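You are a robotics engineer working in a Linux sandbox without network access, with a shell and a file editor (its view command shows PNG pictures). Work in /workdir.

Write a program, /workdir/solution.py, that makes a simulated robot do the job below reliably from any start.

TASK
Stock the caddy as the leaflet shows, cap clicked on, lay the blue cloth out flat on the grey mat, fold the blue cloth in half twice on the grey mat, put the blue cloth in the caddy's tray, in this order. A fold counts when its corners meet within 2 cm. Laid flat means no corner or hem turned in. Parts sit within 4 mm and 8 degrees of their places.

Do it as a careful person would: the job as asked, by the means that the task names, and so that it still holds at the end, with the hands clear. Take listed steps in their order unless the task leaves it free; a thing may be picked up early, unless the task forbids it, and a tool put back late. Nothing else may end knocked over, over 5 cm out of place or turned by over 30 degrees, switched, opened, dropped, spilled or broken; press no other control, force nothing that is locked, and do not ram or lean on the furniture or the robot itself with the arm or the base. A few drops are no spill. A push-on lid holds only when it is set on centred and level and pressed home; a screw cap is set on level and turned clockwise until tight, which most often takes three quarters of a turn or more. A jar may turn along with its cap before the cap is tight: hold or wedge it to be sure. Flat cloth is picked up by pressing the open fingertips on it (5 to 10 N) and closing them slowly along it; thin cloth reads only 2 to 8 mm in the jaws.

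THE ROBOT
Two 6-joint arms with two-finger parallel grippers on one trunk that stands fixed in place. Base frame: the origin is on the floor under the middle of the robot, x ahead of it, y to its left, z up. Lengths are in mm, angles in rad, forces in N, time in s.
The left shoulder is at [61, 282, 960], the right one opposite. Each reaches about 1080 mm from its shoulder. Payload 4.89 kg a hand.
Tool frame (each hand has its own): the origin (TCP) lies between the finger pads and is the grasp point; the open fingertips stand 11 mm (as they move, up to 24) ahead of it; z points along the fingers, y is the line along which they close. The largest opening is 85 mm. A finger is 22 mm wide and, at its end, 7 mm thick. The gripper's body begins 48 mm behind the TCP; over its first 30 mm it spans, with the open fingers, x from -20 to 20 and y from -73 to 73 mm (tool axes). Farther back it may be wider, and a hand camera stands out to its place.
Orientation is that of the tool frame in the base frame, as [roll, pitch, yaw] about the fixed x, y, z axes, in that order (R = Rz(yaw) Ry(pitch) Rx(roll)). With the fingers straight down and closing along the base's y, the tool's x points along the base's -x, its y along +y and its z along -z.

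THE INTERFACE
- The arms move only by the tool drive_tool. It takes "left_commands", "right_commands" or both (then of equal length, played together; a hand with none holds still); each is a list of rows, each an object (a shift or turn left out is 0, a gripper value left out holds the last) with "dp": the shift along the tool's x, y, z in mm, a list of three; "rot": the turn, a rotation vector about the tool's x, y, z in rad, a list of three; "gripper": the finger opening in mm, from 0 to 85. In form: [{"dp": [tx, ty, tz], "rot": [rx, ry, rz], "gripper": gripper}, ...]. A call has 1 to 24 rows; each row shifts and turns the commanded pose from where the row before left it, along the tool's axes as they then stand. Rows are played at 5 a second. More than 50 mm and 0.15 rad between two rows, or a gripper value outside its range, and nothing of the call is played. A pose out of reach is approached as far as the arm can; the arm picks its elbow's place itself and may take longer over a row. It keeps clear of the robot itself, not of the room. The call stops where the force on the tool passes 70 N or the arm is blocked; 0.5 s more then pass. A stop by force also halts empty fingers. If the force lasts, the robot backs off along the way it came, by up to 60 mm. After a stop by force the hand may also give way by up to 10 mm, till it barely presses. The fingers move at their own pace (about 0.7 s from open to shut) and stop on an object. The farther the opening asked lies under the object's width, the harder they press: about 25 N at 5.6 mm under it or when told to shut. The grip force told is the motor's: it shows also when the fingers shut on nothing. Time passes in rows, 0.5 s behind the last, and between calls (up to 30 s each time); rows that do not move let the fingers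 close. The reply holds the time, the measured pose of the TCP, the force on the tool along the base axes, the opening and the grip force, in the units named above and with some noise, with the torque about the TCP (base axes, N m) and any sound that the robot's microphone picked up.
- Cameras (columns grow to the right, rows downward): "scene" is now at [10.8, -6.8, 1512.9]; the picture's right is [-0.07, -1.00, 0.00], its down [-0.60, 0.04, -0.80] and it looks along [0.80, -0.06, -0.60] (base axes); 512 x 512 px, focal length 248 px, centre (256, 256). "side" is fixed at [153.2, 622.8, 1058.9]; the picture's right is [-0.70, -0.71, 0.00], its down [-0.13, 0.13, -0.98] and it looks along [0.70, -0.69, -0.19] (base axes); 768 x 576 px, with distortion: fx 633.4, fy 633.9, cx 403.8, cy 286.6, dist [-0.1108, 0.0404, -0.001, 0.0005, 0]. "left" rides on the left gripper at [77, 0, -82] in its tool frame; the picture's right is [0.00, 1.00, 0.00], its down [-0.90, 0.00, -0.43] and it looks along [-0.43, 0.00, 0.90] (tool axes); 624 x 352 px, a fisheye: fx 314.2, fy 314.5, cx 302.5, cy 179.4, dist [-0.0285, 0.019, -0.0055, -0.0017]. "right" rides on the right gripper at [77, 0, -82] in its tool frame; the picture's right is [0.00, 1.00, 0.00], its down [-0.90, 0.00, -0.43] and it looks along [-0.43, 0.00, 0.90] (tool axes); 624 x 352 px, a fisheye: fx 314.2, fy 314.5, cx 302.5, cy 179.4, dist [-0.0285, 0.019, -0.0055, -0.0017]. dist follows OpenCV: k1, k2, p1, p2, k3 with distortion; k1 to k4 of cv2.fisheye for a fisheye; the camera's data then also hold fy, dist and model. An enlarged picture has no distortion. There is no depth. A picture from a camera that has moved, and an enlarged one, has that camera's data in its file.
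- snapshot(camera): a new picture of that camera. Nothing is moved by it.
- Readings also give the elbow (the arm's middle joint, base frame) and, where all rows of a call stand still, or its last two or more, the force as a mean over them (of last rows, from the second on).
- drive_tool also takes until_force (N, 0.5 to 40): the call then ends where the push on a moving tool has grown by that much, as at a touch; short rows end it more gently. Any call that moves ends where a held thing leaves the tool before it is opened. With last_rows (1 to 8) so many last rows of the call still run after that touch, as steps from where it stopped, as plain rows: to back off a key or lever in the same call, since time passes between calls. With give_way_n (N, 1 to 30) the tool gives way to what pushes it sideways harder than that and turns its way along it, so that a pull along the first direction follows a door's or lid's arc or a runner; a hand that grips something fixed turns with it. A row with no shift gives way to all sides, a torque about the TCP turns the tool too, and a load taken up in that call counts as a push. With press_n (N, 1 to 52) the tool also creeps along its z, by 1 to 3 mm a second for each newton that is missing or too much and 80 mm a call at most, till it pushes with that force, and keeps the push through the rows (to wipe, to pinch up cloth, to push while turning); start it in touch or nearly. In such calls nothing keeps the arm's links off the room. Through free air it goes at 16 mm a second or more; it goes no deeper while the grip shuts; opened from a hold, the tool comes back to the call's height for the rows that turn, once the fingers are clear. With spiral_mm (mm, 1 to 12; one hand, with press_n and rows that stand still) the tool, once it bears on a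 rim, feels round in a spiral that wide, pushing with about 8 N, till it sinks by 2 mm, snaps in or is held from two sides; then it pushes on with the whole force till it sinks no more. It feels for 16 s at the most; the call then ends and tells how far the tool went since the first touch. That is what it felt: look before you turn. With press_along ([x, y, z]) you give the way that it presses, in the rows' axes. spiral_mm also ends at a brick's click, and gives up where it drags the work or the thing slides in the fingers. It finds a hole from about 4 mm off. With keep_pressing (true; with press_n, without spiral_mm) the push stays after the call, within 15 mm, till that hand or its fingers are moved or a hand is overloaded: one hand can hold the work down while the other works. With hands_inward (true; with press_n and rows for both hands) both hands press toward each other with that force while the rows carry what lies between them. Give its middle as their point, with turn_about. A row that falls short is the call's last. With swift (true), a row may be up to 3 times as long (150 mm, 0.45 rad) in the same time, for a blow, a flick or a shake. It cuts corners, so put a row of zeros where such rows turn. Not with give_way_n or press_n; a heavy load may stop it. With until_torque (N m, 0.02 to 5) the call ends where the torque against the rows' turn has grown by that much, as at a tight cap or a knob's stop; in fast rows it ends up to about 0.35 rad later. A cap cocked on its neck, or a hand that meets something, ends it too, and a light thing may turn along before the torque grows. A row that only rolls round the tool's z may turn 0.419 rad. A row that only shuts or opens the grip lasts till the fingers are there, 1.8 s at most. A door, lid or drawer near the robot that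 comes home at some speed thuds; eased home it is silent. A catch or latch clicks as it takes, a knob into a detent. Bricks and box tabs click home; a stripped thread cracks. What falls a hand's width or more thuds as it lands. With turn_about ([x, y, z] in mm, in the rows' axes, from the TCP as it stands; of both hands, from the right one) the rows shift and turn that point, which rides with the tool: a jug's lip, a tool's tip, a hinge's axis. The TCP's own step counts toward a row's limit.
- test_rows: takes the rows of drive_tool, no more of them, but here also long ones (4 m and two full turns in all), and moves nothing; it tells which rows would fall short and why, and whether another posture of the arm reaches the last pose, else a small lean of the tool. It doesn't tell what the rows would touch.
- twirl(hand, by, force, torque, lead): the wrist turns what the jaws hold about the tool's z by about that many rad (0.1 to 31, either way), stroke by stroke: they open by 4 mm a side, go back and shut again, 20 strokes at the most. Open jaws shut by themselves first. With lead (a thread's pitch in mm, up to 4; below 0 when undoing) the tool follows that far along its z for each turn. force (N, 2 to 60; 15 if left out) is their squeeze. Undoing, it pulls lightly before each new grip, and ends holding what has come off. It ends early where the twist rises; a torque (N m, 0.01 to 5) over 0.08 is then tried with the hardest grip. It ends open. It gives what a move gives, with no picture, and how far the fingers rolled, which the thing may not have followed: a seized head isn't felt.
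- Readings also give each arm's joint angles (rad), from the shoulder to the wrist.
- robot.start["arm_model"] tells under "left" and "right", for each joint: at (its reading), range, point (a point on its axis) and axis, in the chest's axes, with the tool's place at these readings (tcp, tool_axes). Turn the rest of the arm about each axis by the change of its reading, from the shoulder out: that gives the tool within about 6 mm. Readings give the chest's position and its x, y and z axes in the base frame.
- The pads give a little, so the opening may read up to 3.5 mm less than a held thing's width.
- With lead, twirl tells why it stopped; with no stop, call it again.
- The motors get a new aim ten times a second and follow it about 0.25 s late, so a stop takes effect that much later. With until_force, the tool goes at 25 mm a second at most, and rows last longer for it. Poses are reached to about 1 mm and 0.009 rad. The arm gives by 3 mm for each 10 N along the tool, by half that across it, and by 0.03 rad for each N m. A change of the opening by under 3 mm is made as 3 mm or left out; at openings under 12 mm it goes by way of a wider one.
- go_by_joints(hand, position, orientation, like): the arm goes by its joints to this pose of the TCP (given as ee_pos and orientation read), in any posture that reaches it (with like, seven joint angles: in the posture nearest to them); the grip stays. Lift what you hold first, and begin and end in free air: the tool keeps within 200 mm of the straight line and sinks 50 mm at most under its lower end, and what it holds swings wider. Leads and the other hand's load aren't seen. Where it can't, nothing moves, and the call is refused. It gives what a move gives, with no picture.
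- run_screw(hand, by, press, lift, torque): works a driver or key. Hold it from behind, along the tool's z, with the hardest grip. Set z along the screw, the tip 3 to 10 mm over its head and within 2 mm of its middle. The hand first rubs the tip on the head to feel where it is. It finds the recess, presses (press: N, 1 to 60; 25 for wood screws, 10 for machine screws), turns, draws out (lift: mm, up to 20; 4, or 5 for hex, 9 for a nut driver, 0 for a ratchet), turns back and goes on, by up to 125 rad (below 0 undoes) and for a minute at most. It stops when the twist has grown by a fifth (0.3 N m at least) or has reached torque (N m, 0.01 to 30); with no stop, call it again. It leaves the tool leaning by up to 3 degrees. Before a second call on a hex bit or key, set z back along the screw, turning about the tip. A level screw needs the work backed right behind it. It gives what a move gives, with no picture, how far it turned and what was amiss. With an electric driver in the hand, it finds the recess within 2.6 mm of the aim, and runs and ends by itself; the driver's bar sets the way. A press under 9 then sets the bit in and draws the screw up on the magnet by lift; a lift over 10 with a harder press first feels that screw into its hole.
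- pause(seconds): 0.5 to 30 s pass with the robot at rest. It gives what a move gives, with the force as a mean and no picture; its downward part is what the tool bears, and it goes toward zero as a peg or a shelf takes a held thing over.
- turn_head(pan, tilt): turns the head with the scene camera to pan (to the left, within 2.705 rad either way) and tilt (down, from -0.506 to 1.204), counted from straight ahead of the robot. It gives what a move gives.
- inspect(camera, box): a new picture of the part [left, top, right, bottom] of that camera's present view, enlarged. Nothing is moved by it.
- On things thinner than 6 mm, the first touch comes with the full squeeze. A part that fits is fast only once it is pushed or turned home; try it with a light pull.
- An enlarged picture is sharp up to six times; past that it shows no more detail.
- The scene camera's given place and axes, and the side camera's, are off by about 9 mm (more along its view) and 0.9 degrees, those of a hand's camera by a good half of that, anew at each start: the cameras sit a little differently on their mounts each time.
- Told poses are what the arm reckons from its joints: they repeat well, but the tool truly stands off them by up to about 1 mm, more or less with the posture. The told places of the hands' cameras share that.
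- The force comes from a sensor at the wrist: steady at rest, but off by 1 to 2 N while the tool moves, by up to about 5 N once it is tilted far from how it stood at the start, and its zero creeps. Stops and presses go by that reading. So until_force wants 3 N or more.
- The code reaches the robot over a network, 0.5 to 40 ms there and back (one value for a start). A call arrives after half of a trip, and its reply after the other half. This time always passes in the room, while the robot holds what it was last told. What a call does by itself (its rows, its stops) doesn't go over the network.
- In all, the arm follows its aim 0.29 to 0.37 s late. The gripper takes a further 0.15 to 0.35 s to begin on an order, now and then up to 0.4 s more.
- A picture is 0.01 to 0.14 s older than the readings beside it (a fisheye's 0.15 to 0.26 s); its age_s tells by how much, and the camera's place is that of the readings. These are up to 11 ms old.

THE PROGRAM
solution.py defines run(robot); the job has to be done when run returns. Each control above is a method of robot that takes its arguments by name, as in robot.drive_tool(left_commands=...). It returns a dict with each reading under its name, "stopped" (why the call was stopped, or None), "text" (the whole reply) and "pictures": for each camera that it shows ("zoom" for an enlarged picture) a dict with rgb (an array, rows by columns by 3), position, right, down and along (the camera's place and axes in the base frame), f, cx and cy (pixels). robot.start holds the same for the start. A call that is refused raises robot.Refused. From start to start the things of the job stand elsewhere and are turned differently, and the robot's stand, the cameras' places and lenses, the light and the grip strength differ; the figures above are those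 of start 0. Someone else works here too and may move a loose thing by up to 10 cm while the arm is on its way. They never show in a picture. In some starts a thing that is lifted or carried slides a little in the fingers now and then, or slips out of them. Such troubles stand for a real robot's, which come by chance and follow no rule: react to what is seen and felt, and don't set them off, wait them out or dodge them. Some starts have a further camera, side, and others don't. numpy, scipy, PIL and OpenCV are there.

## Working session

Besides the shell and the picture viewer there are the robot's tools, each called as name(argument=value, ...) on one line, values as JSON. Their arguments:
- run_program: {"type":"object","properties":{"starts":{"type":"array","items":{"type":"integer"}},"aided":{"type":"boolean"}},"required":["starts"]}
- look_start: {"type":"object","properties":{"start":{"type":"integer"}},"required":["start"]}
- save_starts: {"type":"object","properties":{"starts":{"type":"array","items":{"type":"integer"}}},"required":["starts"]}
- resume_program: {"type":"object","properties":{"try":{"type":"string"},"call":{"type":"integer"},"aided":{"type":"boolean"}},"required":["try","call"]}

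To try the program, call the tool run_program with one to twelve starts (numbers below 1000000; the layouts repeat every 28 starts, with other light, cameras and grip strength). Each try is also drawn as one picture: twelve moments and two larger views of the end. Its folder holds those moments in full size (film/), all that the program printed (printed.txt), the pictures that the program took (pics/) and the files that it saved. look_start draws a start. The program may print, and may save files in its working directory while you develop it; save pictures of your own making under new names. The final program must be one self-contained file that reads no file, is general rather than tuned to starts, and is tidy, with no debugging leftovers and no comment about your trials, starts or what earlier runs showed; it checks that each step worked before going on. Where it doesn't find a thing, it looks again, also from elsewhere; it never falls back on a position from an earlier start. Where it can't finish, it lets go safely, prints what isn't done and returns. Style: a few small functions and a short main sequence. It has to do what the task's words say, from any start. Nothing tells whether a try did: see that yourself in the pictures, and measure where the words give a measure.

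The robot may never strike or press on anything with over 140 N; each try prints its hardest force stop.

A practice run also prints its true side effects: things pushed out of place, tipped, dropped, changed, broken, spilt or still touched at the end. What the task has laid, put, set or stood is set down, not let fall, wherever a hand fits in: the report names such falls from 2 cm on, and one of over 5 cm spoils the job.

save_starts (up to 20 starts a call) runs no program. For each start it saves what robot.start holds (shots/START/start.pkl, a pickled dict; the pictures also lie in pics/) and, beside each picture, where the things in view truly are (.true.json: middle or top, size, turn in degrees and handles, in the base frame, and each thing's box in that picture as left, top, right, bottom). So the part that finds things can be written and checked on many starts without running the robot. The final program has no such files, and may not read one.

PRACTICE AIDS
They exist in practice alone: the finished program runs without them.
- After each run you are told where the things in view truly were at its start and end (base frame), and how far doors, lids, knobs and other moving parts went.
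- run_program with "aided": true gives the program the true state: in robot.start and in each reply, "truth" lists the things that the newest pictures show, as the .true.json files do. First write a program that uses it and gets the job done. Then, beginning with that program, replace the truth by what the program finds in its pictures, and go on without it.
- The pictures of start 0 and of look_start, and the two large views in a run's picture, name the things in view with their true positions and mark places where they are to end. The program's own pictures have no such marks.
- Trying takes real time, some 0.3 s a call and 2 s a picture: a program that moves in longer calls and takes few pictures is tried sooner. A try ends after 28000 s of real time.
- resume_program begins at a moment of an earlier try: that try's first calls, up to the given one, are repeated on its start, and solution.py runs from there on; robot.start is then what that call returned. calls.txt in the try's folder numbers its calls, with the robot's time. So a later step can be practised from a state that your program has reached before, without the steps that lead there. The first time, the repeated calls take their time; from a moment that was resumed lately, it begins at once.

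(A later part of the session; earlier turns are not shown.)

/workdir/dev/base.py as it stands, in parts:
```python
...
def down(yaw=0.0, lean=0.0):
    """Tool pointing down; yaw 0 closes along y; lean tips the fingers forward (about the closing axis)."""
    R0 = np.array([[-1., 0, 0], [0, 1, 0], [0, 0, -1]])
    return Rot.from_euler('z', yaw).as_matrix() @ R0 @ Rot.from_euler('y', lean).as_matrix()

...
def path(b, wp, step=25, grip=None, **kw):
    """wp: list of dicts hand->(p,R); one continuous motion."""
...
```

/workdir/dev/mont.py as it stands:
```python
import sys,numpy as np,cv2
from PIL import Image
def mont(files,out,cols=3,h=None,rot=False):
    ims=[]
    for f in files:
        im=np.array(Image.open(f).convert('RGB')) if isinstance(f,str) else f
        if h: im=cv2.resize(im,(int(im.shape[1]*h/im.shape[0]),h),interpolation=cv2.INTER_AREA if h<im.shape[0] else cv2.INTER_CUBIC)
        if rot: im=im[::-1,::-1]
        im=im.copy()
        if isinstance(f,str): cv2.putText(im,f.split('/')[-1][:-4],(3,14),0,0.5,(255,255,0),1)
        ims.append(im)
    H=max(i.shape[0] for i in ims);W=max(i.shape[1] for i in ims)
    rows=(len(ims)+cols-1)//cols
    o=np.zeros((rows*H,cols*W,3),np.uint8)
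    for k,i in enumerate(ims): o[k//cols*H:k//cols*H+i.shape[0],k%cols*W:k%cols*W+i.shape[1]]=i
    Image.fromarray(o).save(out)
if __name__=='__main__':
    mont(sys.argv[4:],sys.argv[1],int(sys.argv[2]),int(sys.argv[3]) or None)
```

View /workdir/view/a.png

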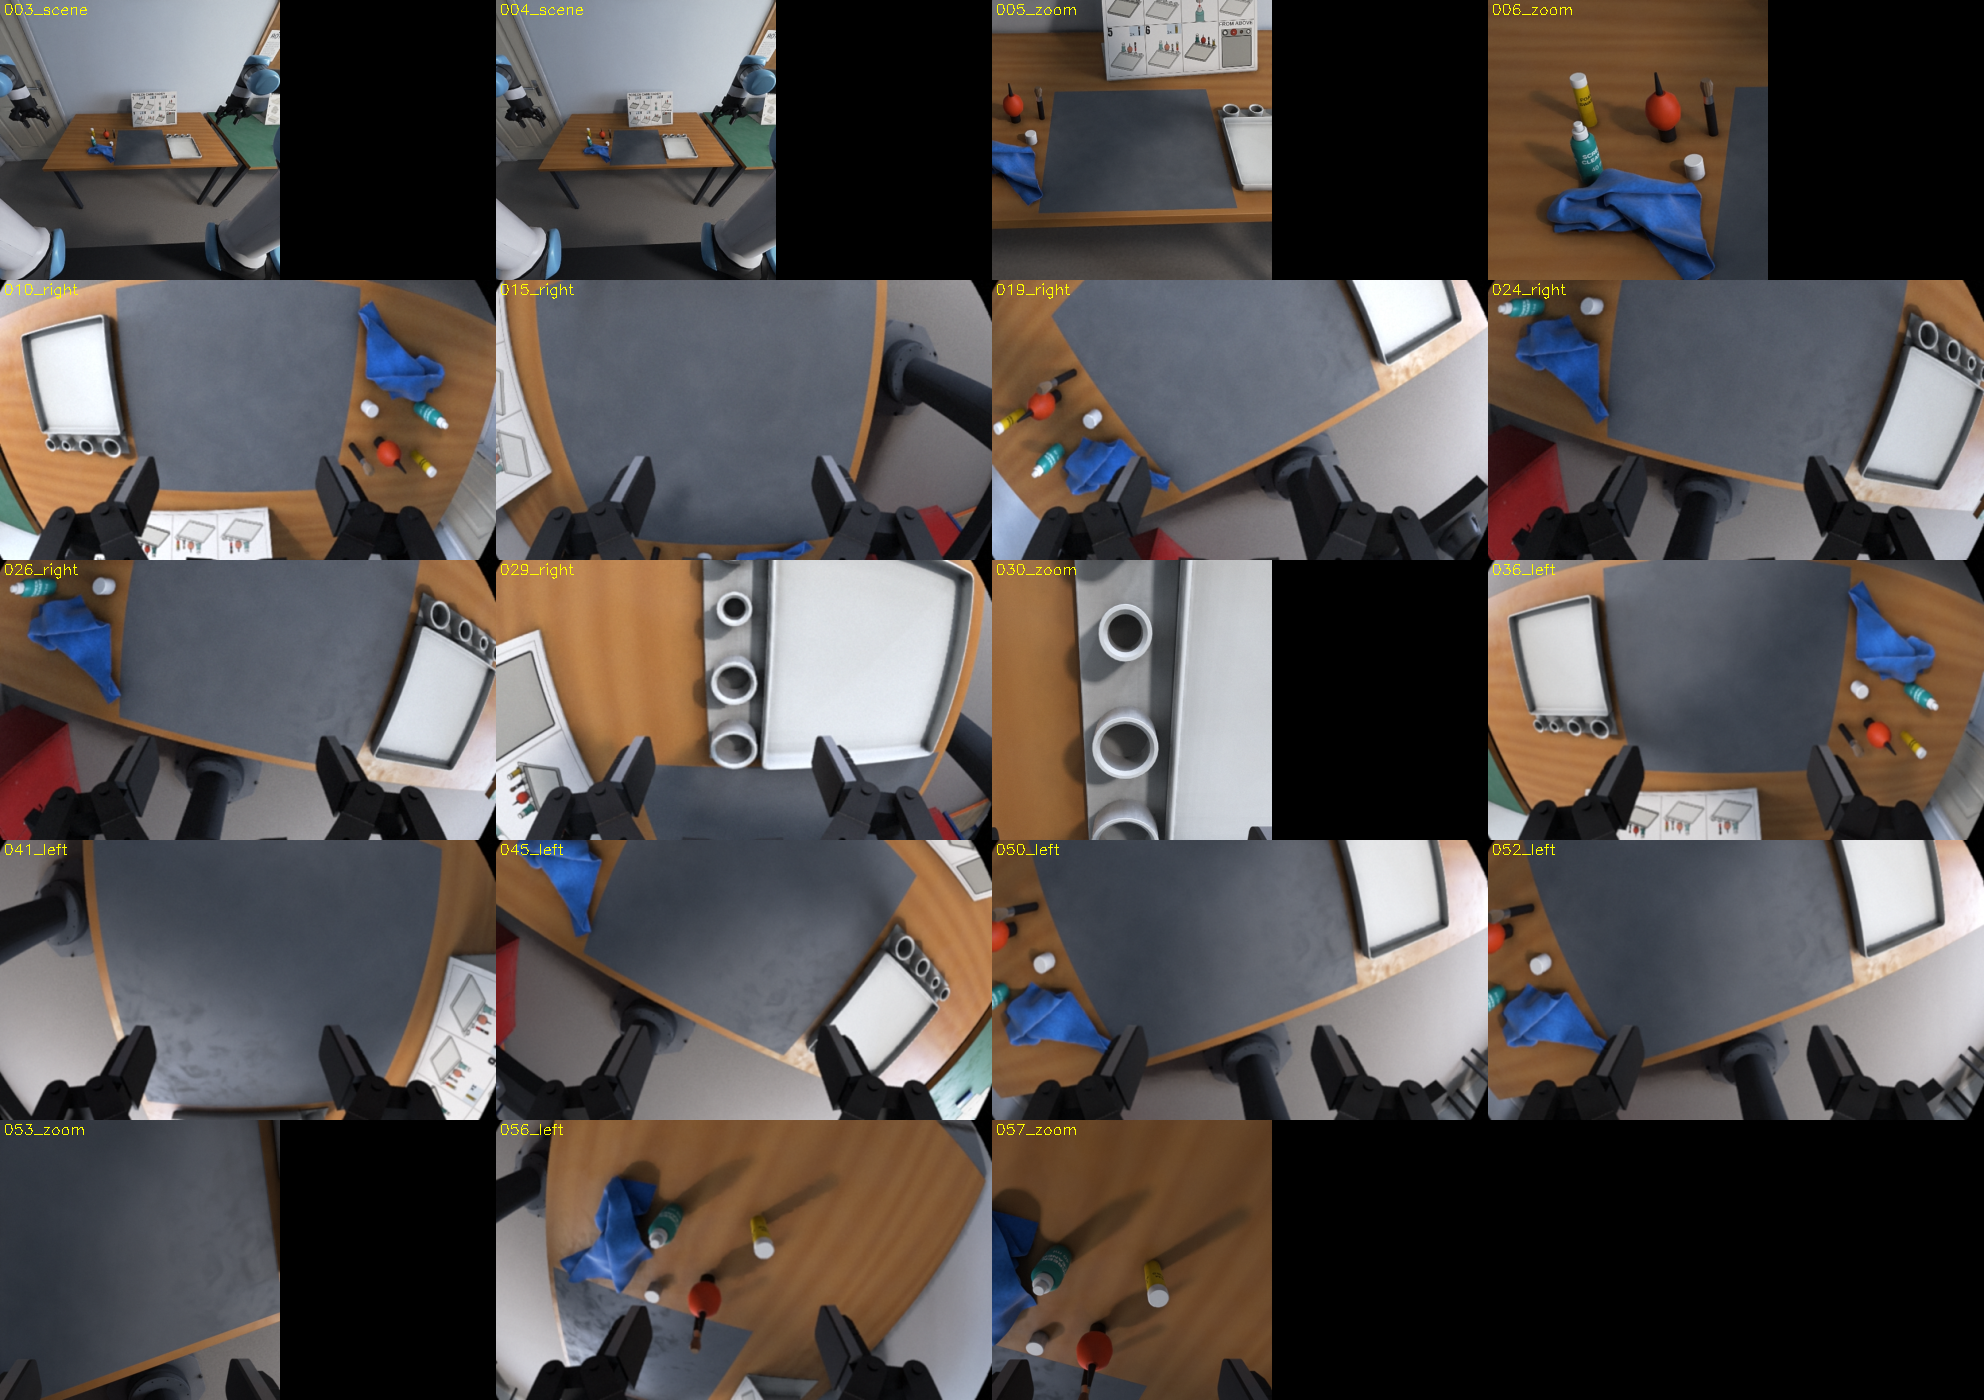

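```bash
cd /workdir; mkdir -p src; cat > src/10_geometry.py <<'E'
# ---------------------------------------------------------------- geometry

UP = np.array([0.0, 0.0, 1.0])
Pose = namedtuple("Pose", "p R")
Place = namedtuple("Place", "centre angle")     # a point on the table and a heading


def unit(v):
    v = np.asarray(v, float)
    return v / np.linalg.norm(v, axis=-1, keepdims=True)


def heading(angle):
    return np.array([np.cos(angle), np.sin(angle), 0.0])


def angle_of(v):
    return float(np.arctan2(v[1], v[0]))


def wrap(angle, period=2 * np.pi):
    return (angle + period / 2) % period - period / 2


def turn(vector):
    return Rotation.from_rotvec(vector).as_matrix()


def at_height(p, z):
    return np.array([p[0], p[1], z], float)


def placed(place, local):
    """Points given in a place's own frame, in the base frame."""
    return place.centre + np.asarray(local, float) @ turn(UP * place.angle).T


def facing_down(yaw, lean=0.0):
    """Tool axes with the fingers down. At yaw 0 they close along y and the camera looks ahead;
    lean swings the fingers about their closing line, away from the camera."""
    return turn(UP * yaw) @ turn([0, np.pi - lean, 0])


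def tipped(R, angle, toward):
    """Tool axes R with the fingers swung toward a level direction."""
    return turn(angle * np.cross(toward, UP)) @ R


def grid(centre, half, step):
    """Level points round a centre; rows run along x, columns along y."""
    dx, dy = np.meshgrid(*(np.arange(-h, h + step / 2, step) for h in np.broadcast_to(half, 2)), indexing="ij")
    return centre + np.stack([dx, dy, 0 * dx], -1)


# ---------------------------------------------------------------- pictures

class View:
    """A picture and its camera, corrected by `mount` (shift and turn in the camera's own axes)."""

    def __init__(self, data, mount):
        self.data = data
        self.rgb = np.asarray(data["rgb"], np.float32)
        self.told = Rotation.from_matrix(np.column_stack([data[k] for k in ("right", "down", "along")])).as_matrix()
        self.seat(mount)

    def seat(self, mount):
        self.position = np.asarray(self.data["position"], float) + self.told @ mount[:3]
        self.axes = self.told @ turn(mount[3:])

    def project(self, points):
        d = self.data
        x, y, z = np.moveaxis((np.asarray(points) - self.position) @ self.axes, -1, 0)
        if d.get("model") == "fisheye":
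            r = np.hypot(x, y) + 1e-9
            a = np.minimum(np.arctan2(r, z), 1.6)
            scale = a * np.polyval([*d["dist"][::-1], 1.0], a * a) / r
        else:
            scale = 1 / np.maximum(z, 1e-3)
        return np.stack([d["cx"] + d["f"] * scale * x, d["cy"] + d.get("fy", d["f"]) * scale * y], -1) - 0.5

    def sample(self, points, image=None):
        """The picture's values at points in space; NaN outside it."""
        image = self.rgb if image is None else image
        uv = np.clip(self.project(points), -9, 9999).astype(np.float32)
        count = uv.size // 2
        flat = np.resize(uv.reshape(-1, 2), (-(-count // 1024), 1024, 2))
        values = cv2.remap(image, flat, None, cv2.INTER_LINEAR, borderValue=(np.nan,) * 4)
        return values.reshape(-1, *image.shape[2:])[:count].reshape(uv.shape[:-1] + image.shape[2:])

    def onto(self, points, z):
        """Where the sight lines through points meet the level z."""
        rays = np.asarray(points) - self.position
        return self.position + rays * ((z - self.position[2]) / rays[..., 2])[..., None]

    def pixel_size(self, points):
        return np.linalg.norm(np.asarray(points) - self.position, axis=-1) / self.data["f"]


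def largest(mask):
    count, labels, stats, _ = cv2.connectedComponentsWithStats(mask.astype(np.uint8), connectivity=4)
    return labels == 1 + np.argmax(stats[1:, cv2.CC_STAT_AREA]) if count > 1 else np.zeros_like(mask, bool)


def opened(mask, size):
    disc = cv2.getStructuringElement(cv2.MORPH_ELLIPSE, (size, size))
    return cv2.morphologyEx(mask.astype(np.uint8), cv2.MORPH_OPEN, disc) > 0
E
cat > src/00_head.py <<'E'
from collections import namedtuple

import cv2
import numpy as np
from scipy import ndimage
from scipy.optimize import least_squares
from scipy.spatial.transform import Rotation

MAT_SIDE = 400.0
E
cat > src/30_calib.py <<'E'
# ---------------------------------------------------------------- the mat, and the cameras' true seats

def warmth(rgb):
    """Above 0.2 on the wooden table, near or under 0 on grey, white and blue things."""
    return (rgb[..., 0] - rgb[..., 2]) / (rgb.sum(-1) + 12)


def guess_mat(view):
    """The mat in the head's picture: the big dark grey square within the wooden top."""
    level = 750.0
    points = grid(np.array([900.0, 0.0, level]), (600, 900), 4)
    rgb = np.nan_to_num(view.sample(points))
    wood = opened(warmth(rgb) > 0.17, 3)
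    table = largest(ndimage.binary_closing(wood, iterations=6))
    if not table.any():
        return None
    hull = cv2.convexHull(cv2.findNonZero(table.astype(np.uint8)))
    table = cv2.fillConvexPoly(np.zeros(table.shape, np.uint8), hull, 1) > 0
    grey = table & (abs(warmth(rgb)) < 0.14) & (rgb[..., 0] < np.median(rgb[wood, 0]))
    grey = largest(opened(grey, 11))
    if grey.sum() < 2000:
        return None
    corners = cv2.boxPoints(cv2.minAreaRect(points[grey][:, :2].astype(np.float32)))
    scale = MAT_SIDE / (np.sqrt(grey.sum()) * 4)
    if not 0.75 < scale < 1.35:
        return None
    centre = view.position + (at_height(corners.mean(0), level) - view.position) * scale
    return Place(centre, wrap(angle_of(corners[1] - corners[0]), np.pi / 2))


def mat_edges(view, mat, reach):
    """Points of the mat's edges in one view, as sight lines in the camera's axes, with their sides."""
    sides = np.repeat(np.arange(4), 38)
    out = np.array([heading(mat.angle + k * np.pi / 2) for k in sides])
    along = np.tile(np.linspace(-0.46, 0.46, 38) * MAT_SIDE, 4)
    points = mat.centre + out * MAT_SIDE / 2 + np.cross(UP, out) * along[:, None]
    steps = np.arange(-reach - 6, reach + 6.1, 0.5)
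    rgb = view.sample(points[:, None] + out[:, None] * steps[:, None])
    rays, found = [], []
    for k in np.flatnonzero(np.isfinite(rgb).all((1, 2))):
        red = rgb[k, :, 0] - rgb[k, :, 2]
        i = 12 + np.argmax(ndimage.gaussian_filter1d(red, 3, order=1)[12:-12])
        inner, outer = rgb[k, i - 12:i - 7].mean(0), rgb[k, i + 8:i + 13].mean(0)
        if abs(warmth(inner)) < 0.14 and warmth(outer) - warmth(inner) > 0.15 and inner.sum() > 0.3 * outer.sum():
            low, high = inner[0] - inner[2], outer[0] - outer[2]
            edge = steps[i] - 0.5 * np.sum((red[i - 8:i + 9] - low) / (high - low) - 0.5)
            rays.append(unit(points[k] + out[k] * edge - view.position) @ view.axes)
            found.append(sides[k])
    return np.reshape(rays, (-1, 3)), np.array(found, int)


def calibrate(views, mat, mat_doubt, mount_doubt):
    """Fits one camera's seat and the mat's place to its edges in several views.
    Returns the mount, the mat and the number of edge points that fit."""
    prior = np.r_[np.zeros(6), mat.centre, mat.angle, 0.0]
    doubt = np.r_[np.repeat(mount_doubt, 3), mat_doubt, 0.3]

    def misfit(x, edges):
        errors = [3 * (x - prior) / doubt]
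        for view, (rays, sides) in zip(views, edges):
            view.seat(x[:6])
            points = view.onto(view.position + rays @ view.axes.T, x[8])
            out = np.array([heading(x[9] + k * np.pi / 2) for k in range(4)])[sides]
            gap = np.sum((points - x[6:9]) * out, -1) - MAT_SIDE / 2
            errors.append((gap / view.pixel_size(points) - x[10]) / 0.5)
        return errors

    def robust(x, edges):
        first, *rest = misfit(x, edges)
        rest = np.concatenate(rest)
        return np.r_[first, np.sign(rest) * np.sqrt(softness ** 2 * np.log1p((rest / softness) ** 2))]

    x = prior.copy()
    for reach, softness in ((40, 12.0), (12, 4.0), (4, 1.5)):
        for view in views:
            view.seat(x[:6])
        edges = [mat_edges(view, Place(x[6:9], x[9]), reach) for view in views]
        x = least_squares(robust, x, x_scale=doubt, args=(edges,)).x
    return x[:6], Place(x[6:9], x[9]), int(np.sum(abs(np.concatenate(misfit(x, edges)[1:])) < 3))
E
cat > dev/off.py <<'E'
import sys,glob,json,os,pickle,time
sys.path.insert(0,'/workdir/dev')
from mont import mont
from PIL import Image
for f in sorted(glob.glob('/workdir/src/*.py')): exec(compile(open(f).read(),f,'exec'))
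def load(f):
    d=json.load(open(f[:-4]+'.json')); d['rgb']=np.array(Image.open(f).convert('RGB')); return d
def pics(run,cam): return [f for f in sorted(glob.glob(f'/workdir/runs/{run}/pics/*_{cam}.png')) if '/000_' not in f]
def true(s):
    th={}
    for f in glob.glob(f'/workdir/shots/{s%28}/pics/*.true.json'):
        for t in json.load(open(f))['things']: th[t['name']]=t
    return th
np.set_printoptions(precision=2,suppress=True,linewidth=200)
Z=np.zeros(6)
E
cat > /tmp/t.py <<'E'
exec(open('/workdir/dev/off.py').read())
out={}
for s in [0, 1, 3, 4, 6, 9, 10, 11, 17, 18, 20, 22]:
    run=f'010_start{s}'
    t=time.time()
    v=View(load(pics(run,'scene')[0]),Z)
    mat=guess_mat(v); print(s,'guess',mat.centre,round(mat.angle,3))
    z=View(load(pics(run,'zoom')[0]),Z)
    m,mat,n=calibrate([z],mat,[100,100,50,0.3],(3,0.005)); print('  scene',mat.centre,round(mat.angle,3),n)
    for h in ('right','left'):
        vs=[View(load(f),Z) for f in pics(run,h)[1:8:2]]
        m,mat2,n=calibrate(vs,Place(at_height(mat.centre,740),mat.angle),[50,50,0.5,0.1],(5,0.009))
        print('  ',h,m[:3],np.degrees(m[3:]),mat2.centre,round(mat2.angle,4),n)
        out[s,h]=m
    m,mat,n=calibrate([z],mat2,[.3,.3,.3,0.001],(9,0.016)); print('  scene',m[:3],np.degrees(m[3:]),n,round(time.time()-t,1))
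    out[s,'scene']=m
pickle.dump(out,open('/workdir/dev/mounts010.pkl','wb'))
E
python3 /tmp/t.py
```

```text
0 guess [846.9  -50.16 747.38] -0.0
  scene [833.75 -51.55 743.94] -0.005 117
   right [ 1.41  0.49 -5.03] [-0.4  -0.23 -0.16] [825.54 -50.98 739.92] -0.0022 307
   left [ 0.7  -2.11 -7.84] [0.1  0.08 0.  ] [825.3  -50.36 739.91] 0.0011 293
  scene [ 4.71  8.13 -3.57] [ 0.09 -0.39 -0.08] 117 0.8
1 guess [852.11 -39.29 719.57] 0.014
  scene [830.8  -36.47 733.19] 0.005 121
   right [-0.37 -1.22 -7.36] [-0.15 -0.42 -0.03] [823.56 -51.45 739.93] -0.0015 315
   left [-1.79  5.54  1.28] [-0.4   0.11  0.04] [823.39 -51.1  740.01] -0.0006 303
  scene [ 8.92 -1.01 -8.88] [-0.16  0.28  0.21] 121 0.7
3 guess [841.84 -48.41 742.83] -0.0
  scene [828.76 -50.04 740.35] -0.0 144
   right [-0.14 -0.82 10.93] [-0.42 -0.05 -0.07] [824.81 -50.85 740.04] -0.0003 354
   left [-0.98  2.78  5.99] [-0.25 -0.13  0.21] [823.63 -51.66 740.02] -0.0091 342
  scene [-5.04  2.65 -3.7 ] [-0.54  0.44  0.25] 144 0.7
4 guess [811.53 -52.17 749.66] -0.017
  scene [811.1  -57.45 746.88] -0.011 148
   right [ 1.76  4.78 -7.14] [0.37 0.18 0.41] [823.65 -50.09 739.95] -0.0047 360
   left [ 1.51  0.23 -2.58] [-0.14  0.13  0.13] [824.56 -48.4  739.99] -0.0001 341
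  scene [-2.63 -3.36 13.37] [ 0.01 -0.18 -0.69] 148 0.8
6 guess [853.08 -65.22 734.41] -0.0
  scene [840.95 -59.57 729.75] -0.01 110
   right [ 2.51 -0.4   2.38] [-0.05 -0.27 -0.29] [825.69 -49.35 739.99] -0.0003 311
   left [ 1.05 -3.95 -6.11] [-0.11  0.34 -0.05] [825.56 -49.91 739.96] -0.0032 326
  scene [  1.26  -3.79 -17.97] [-0.86 -0.8   0.23] 118 0.8
9 guess [838.61 -31.63 746.69] -0.026
  scene [836.48 -45.57 733.86] -0.012 142
   right [ 2.02  3.53 -3.26] [ 0.15 -0.06 -0.04] [824.43 -50.24 739.96] 0.0009 328
   left [0.84 3.23 7.16] [-0.05 -0.56  0.06] [824.51 -49.64 740.03] 0.0013 319
  scene [  4.27   2.37 -12.54] [-0.47  0.61 -1.4 ] 143 0.7
10 guess [841.81 -45.79 728.76] 0.022
  scene [825.46 -44.84 732.16] 0.012 141
   right [ 1.58 -0.83  0.3 ] [-0.25 -0.11 -0.39] [826.16 -49.99 740.01] -0.0055 352
   left [ 0.32 -1.31  2.67] [0.1  0.19 0.43] [825.45 -50.43 740.05] -0.002 351
  scene [-3.88 -6.39 -4.65] [-0.27  0.42  0.65] 141 0.7
11 guess [828.89 -74.1  726.37] -0.0
  scene [814.35 -62.64 741.87] -0.002 130
   right [-3.28 -1.84  3.1 ] [ 0.01 -0.43  0.03] [825.7  -50.6  740.02] 0.0005 341
   left [ 1.51 -5.39  9.52] [ 0.06 -0.1  -0.45] [825.83 -50.83 740.07] -0.002 344
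  scene [-3.23 -6.73  8.93] [ 0.16 -0.96  0.78] 131 0.7
17 guess [827.94 -44.58 738.83] 0.0
  scene [830.35 -50.5  740.2 ] 0.001 145
   right [0.85 5.84 0.59] [ 0.09 -0.45 -0.38] [823.89 -50.32 739.97] 0.0004 358
   left [-1.42 -2.56 -4.53] [ 0.07 -0.09  0.25] [824.34 -50.51 739.98] -0.0024 380
  scene [-3.65  4.41 -3.93] [ 0.19  0.4  -0.14] 145 0.8
18 guess [821.58 -51.83 719.48] -0.0
  scene [812.5  -50.84 745.94] -0.004 119
   right [-3.25 -1.1  -0.32] [-0.56 -0.05  0.21] [825.01 -49.32 739.97] 0.0041 315
   left [ 3.23  2.01 -6.  ] [-0.43 -0.04 -0.12] [825.11 -50.35 739.91] 0.0004 311
  scene [ 4.16 -1.19 13.03] [ 0.78 -0.33 -0.01] 119 0.8
20 guess [802.69 -31.49 764.29] 0.0
  scene [808.39 -44.95 760.12] -0.007 142
   right [ 1.93 -0.43 -9.02] [0.34 0.18 0.22] [823.43 -50.55 739.94] -0.0012 374
   left [ 0.18 -4.83 -5.18] [0.38 0.01 0.07] [824.42 -51.76 739.98] -0.0072 381
  scene [ 1.89  4.15 23.89] [ 0.17  0.53 -0.43] 142 0.8
22 guess [852.31 -42.72 691.88] 0.0
  scene [832.84 -49.4  725.33] 0.006 128
   right [-0.85  0.26  7.1 ] [-0.11  0.2   0.1 ] [823.83 -49.63 740.06] -0.0043 318
   left [-2.18  1.58 -3.25] [0.02 0.23 0.15] [825.39 -49.47 739.95] -0.0014 310
  scene [ -6.42  -3.49 -13.2 ] [0.82 0.5  0.09] 128 0.7
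```

```bash
cd /workdir; cat > /tmp/t.py <<'E'
exec(open('/workdir/dev/off.py').read())
M=pickle.load(open('/workdir/dev/mounts010.pkl','rb'))
CA=np.array([[0,1,0],[-0.9026,0,-0.4305],[-0.4305,0,0.9026]]).T; CP=np.array([76.6,0,-82])
ims=[]
for s in [0, 1, 3, 4, 6, 9, 10, 11, 17, 18, 20, 22]:
  for h in ('left','right'):
    v=View(load(pics(f'010_start{s}',h)[3]),M[s,h])
    R=v.told@CA.T; p=np.array(v.data['position'])-R@CP
    # resample onto the plane x=+11 of the tool
    row=[]
    for sg in (-1,1):
        zz,yy=np.meshgrid(np.arange(20,-12,-0.25),sg*45+np.arange(-10,10,0.25),indexing='ij')
        P=p+np.stack([11+0*zz,yy,zz],-1)@R.T
        im=np.clip(np.nan_to_num(v.sample(P))*1.6,0,255).astype(np.uint8)
        im[36,::3]=(255,0,0); im[::3,40-sg*10]=(255,0,0)
        row.append(im)
    ims.append(np.hstack(row))
mont(ims,'view/a.png',8,180)
E
python3 /tmp/t.py
```

```text
(no output)
```

View /workdir/view/a.png

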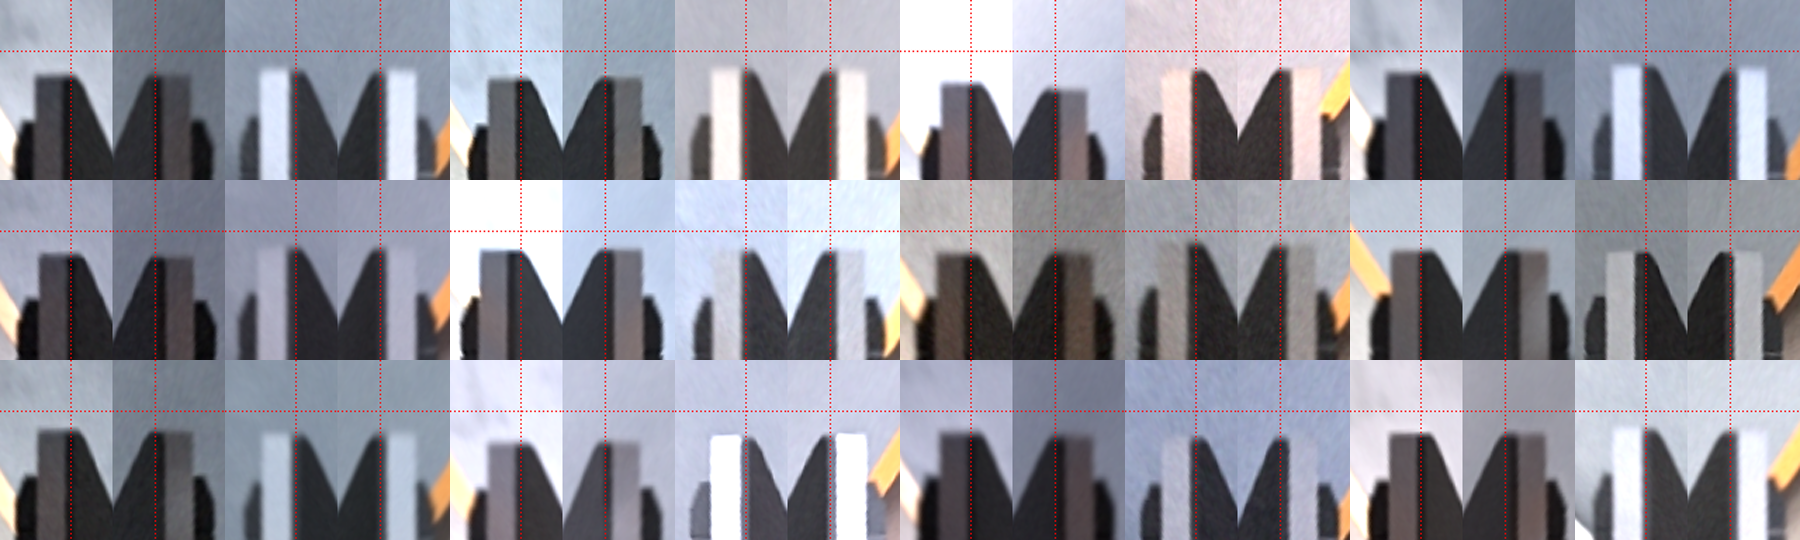

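```bash
cd /workdir; cat > /tmp/t.py <<'E'
exec(open('/workdir/dev/off.py').read())
M=pickle.load(open('/workdir/dev/mounts010.pkl','rb'))
v=View(load('runs/003_start0/pics/008_zoom.png'),Z)
th=true(0); ims=[]
for n in ['screen cleaner','dust blower','lens brush','swab tube','sprayer cap']:
    c=at_height(th[n]['centre'],740); s=unit(np.cross(c-v.position,UP))
    zz,yy=np.meshgrid(np.arange(125,-20,-0.2),np.arange(-32,32,0.2),indexing='ij')
    im=np.clip(np.nan_to_num(v.sample(c+zz[...,None]*UP+yy[...,None]*s))*1.7,0,255).astype(np.uint8)
    im[25::50,::4]=(255,255,0); im[::4,10::50]=(255,255,0)
    for k in range(0,130,10): cv2.putText(im,str(k),(0,int((125-k)*5)),0,0.4,(0,255,0),1)
    ims.append(im)
mont(ims,'view/a.png',5)
ims=[]
for s in (4,0):
    v=View(load(pics(f'010_start{s}','zoom')[2]),M[s,'right'])
    w=View(load(pics(f'010_start{s}','right')[-1]),M[s,'right'])
    P=grid(np.array([908,-372,766.]),(30,115),0.15)[::-1,::-1]
    im=v.sample(P); im=np.where(np.isnan(im),w.sample(P),im)
    im=np.clip(np.nan_to_num(im),0,255).astype(np.uint8)
    for k in range(-110,111,10): im[::4,int((115-k)/0.15)]=(255,0,0)
    for k in range(-20,21,10): im[int((30-k)/0.15),::4]=(255,0,0)
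    ims.append(im)
mont(ims,'view/b.png',1)
E
python3 /tmp/t.py
```

```text
(no output)
```

View /workdir/view/a.png

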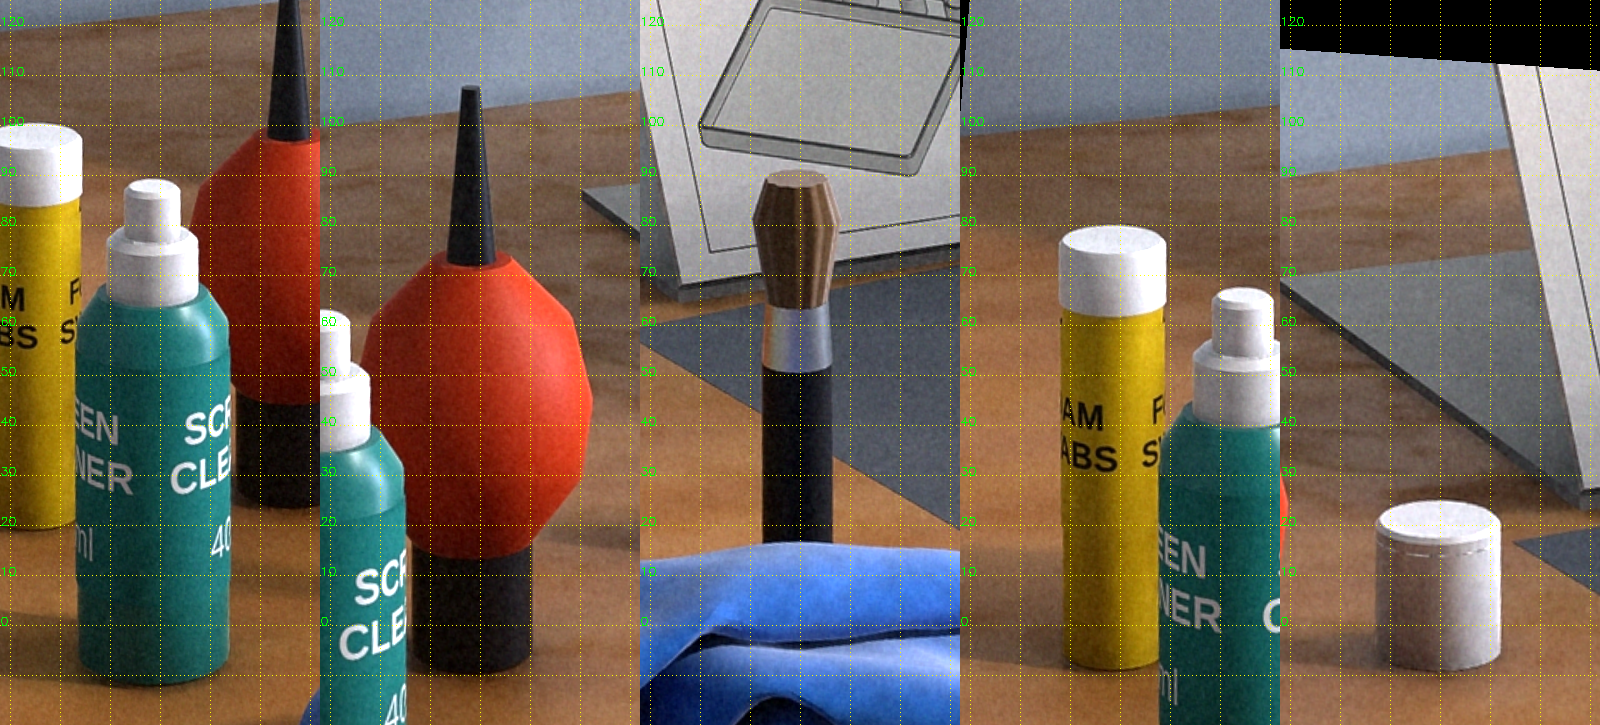

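View /workdir/view/b.png

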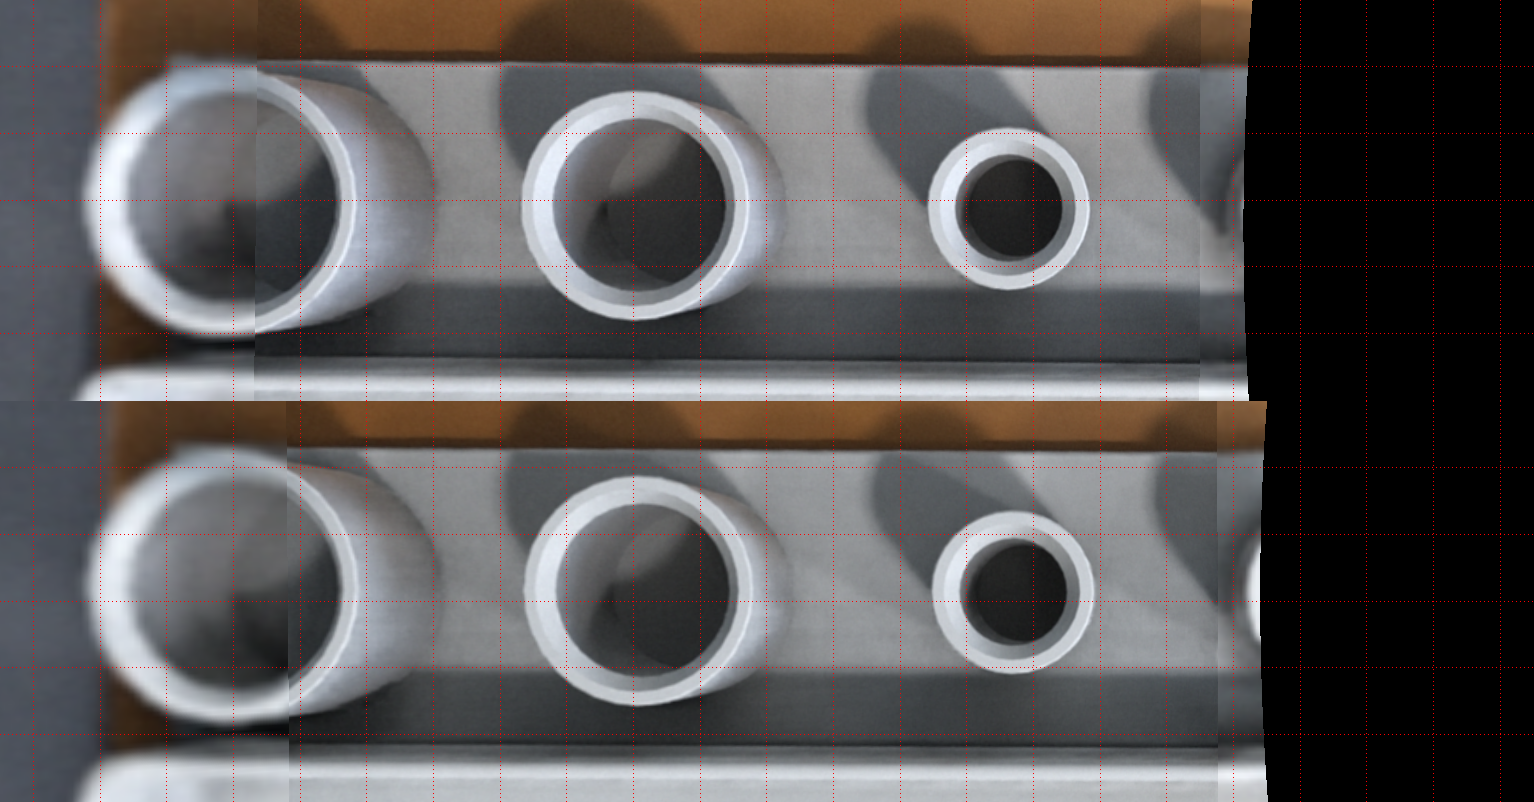

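```bash
cd /workdir; cat > /tmp/t.py <<'E'
exec(open('/workdir/dev/off.py').read())
M=pickle.load(open('/workdir/dev/mounts010.pkl','rb'))
def plane(v,p,u,w):
    zz,yy=np.meshgrid(np.arange(-200,40,0.4),np.arange(-120,120,0.4),indexing='ij')
    im=np.clip(np.nan_to_num(v.sample(p+zz[...,None]*w+yy[...,None]*u))**0.6*12,0,255).astype(np.uint8)
    im[::50,::4]=(255,255,0); im[::4,::50]=(255,255,0)
    for k in range(-200,40,20): cv2.putText(im,str(k),(0,int((200+k)*2.5)),0,0.4,(0,255,0),1)
    return im
ims=[]
ims.append(plane(View(load('shots/0/pics/000_side.png'),Z),np.array([598.9,290.5,1079.1]),np.array([0,-1,0]),-UP))
ims.append(plane(View(load('runs/008_start0/pics/093_zoom.png'),M[0,'scene']),np.array([741,77.6,1100.7]),np.array([0,-1,0]),-UP))
ims.append(plane(View(load('runs/007_start0/pics/065_zoom.png'),Z),np.array([699.5,129.9,1079.4]),np.array([1,0,0]),-UP))
mont(ims,'view/a.png',3)
v=View(load('runs/003_start0/pics/014_zoom.png'),M[0,'right'])
ims=[]
for v,z in ((v,766.),(View(load(pics('010_start0','right')[1]),M[0,'right']),762.)):
    P=grid(np.array([800,-372,z]),(140,120),0.35)[::-1,::-1]
    im=np.clip(np.nan_to_num(v.sample(P)),0,255).astype(np.uint8)
    for k in range(-100,101,20): im[::4,int((120-k)/0.35)]=(255,0,0)
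    for k in range(-120,121,20): im[int((140-k)/0.35),::4]=(255,0,0)
    ims.append(im)
mont(ims,'view/b.png',2)
E
python3 /tmp/t.py
```

```text
(no output)
```

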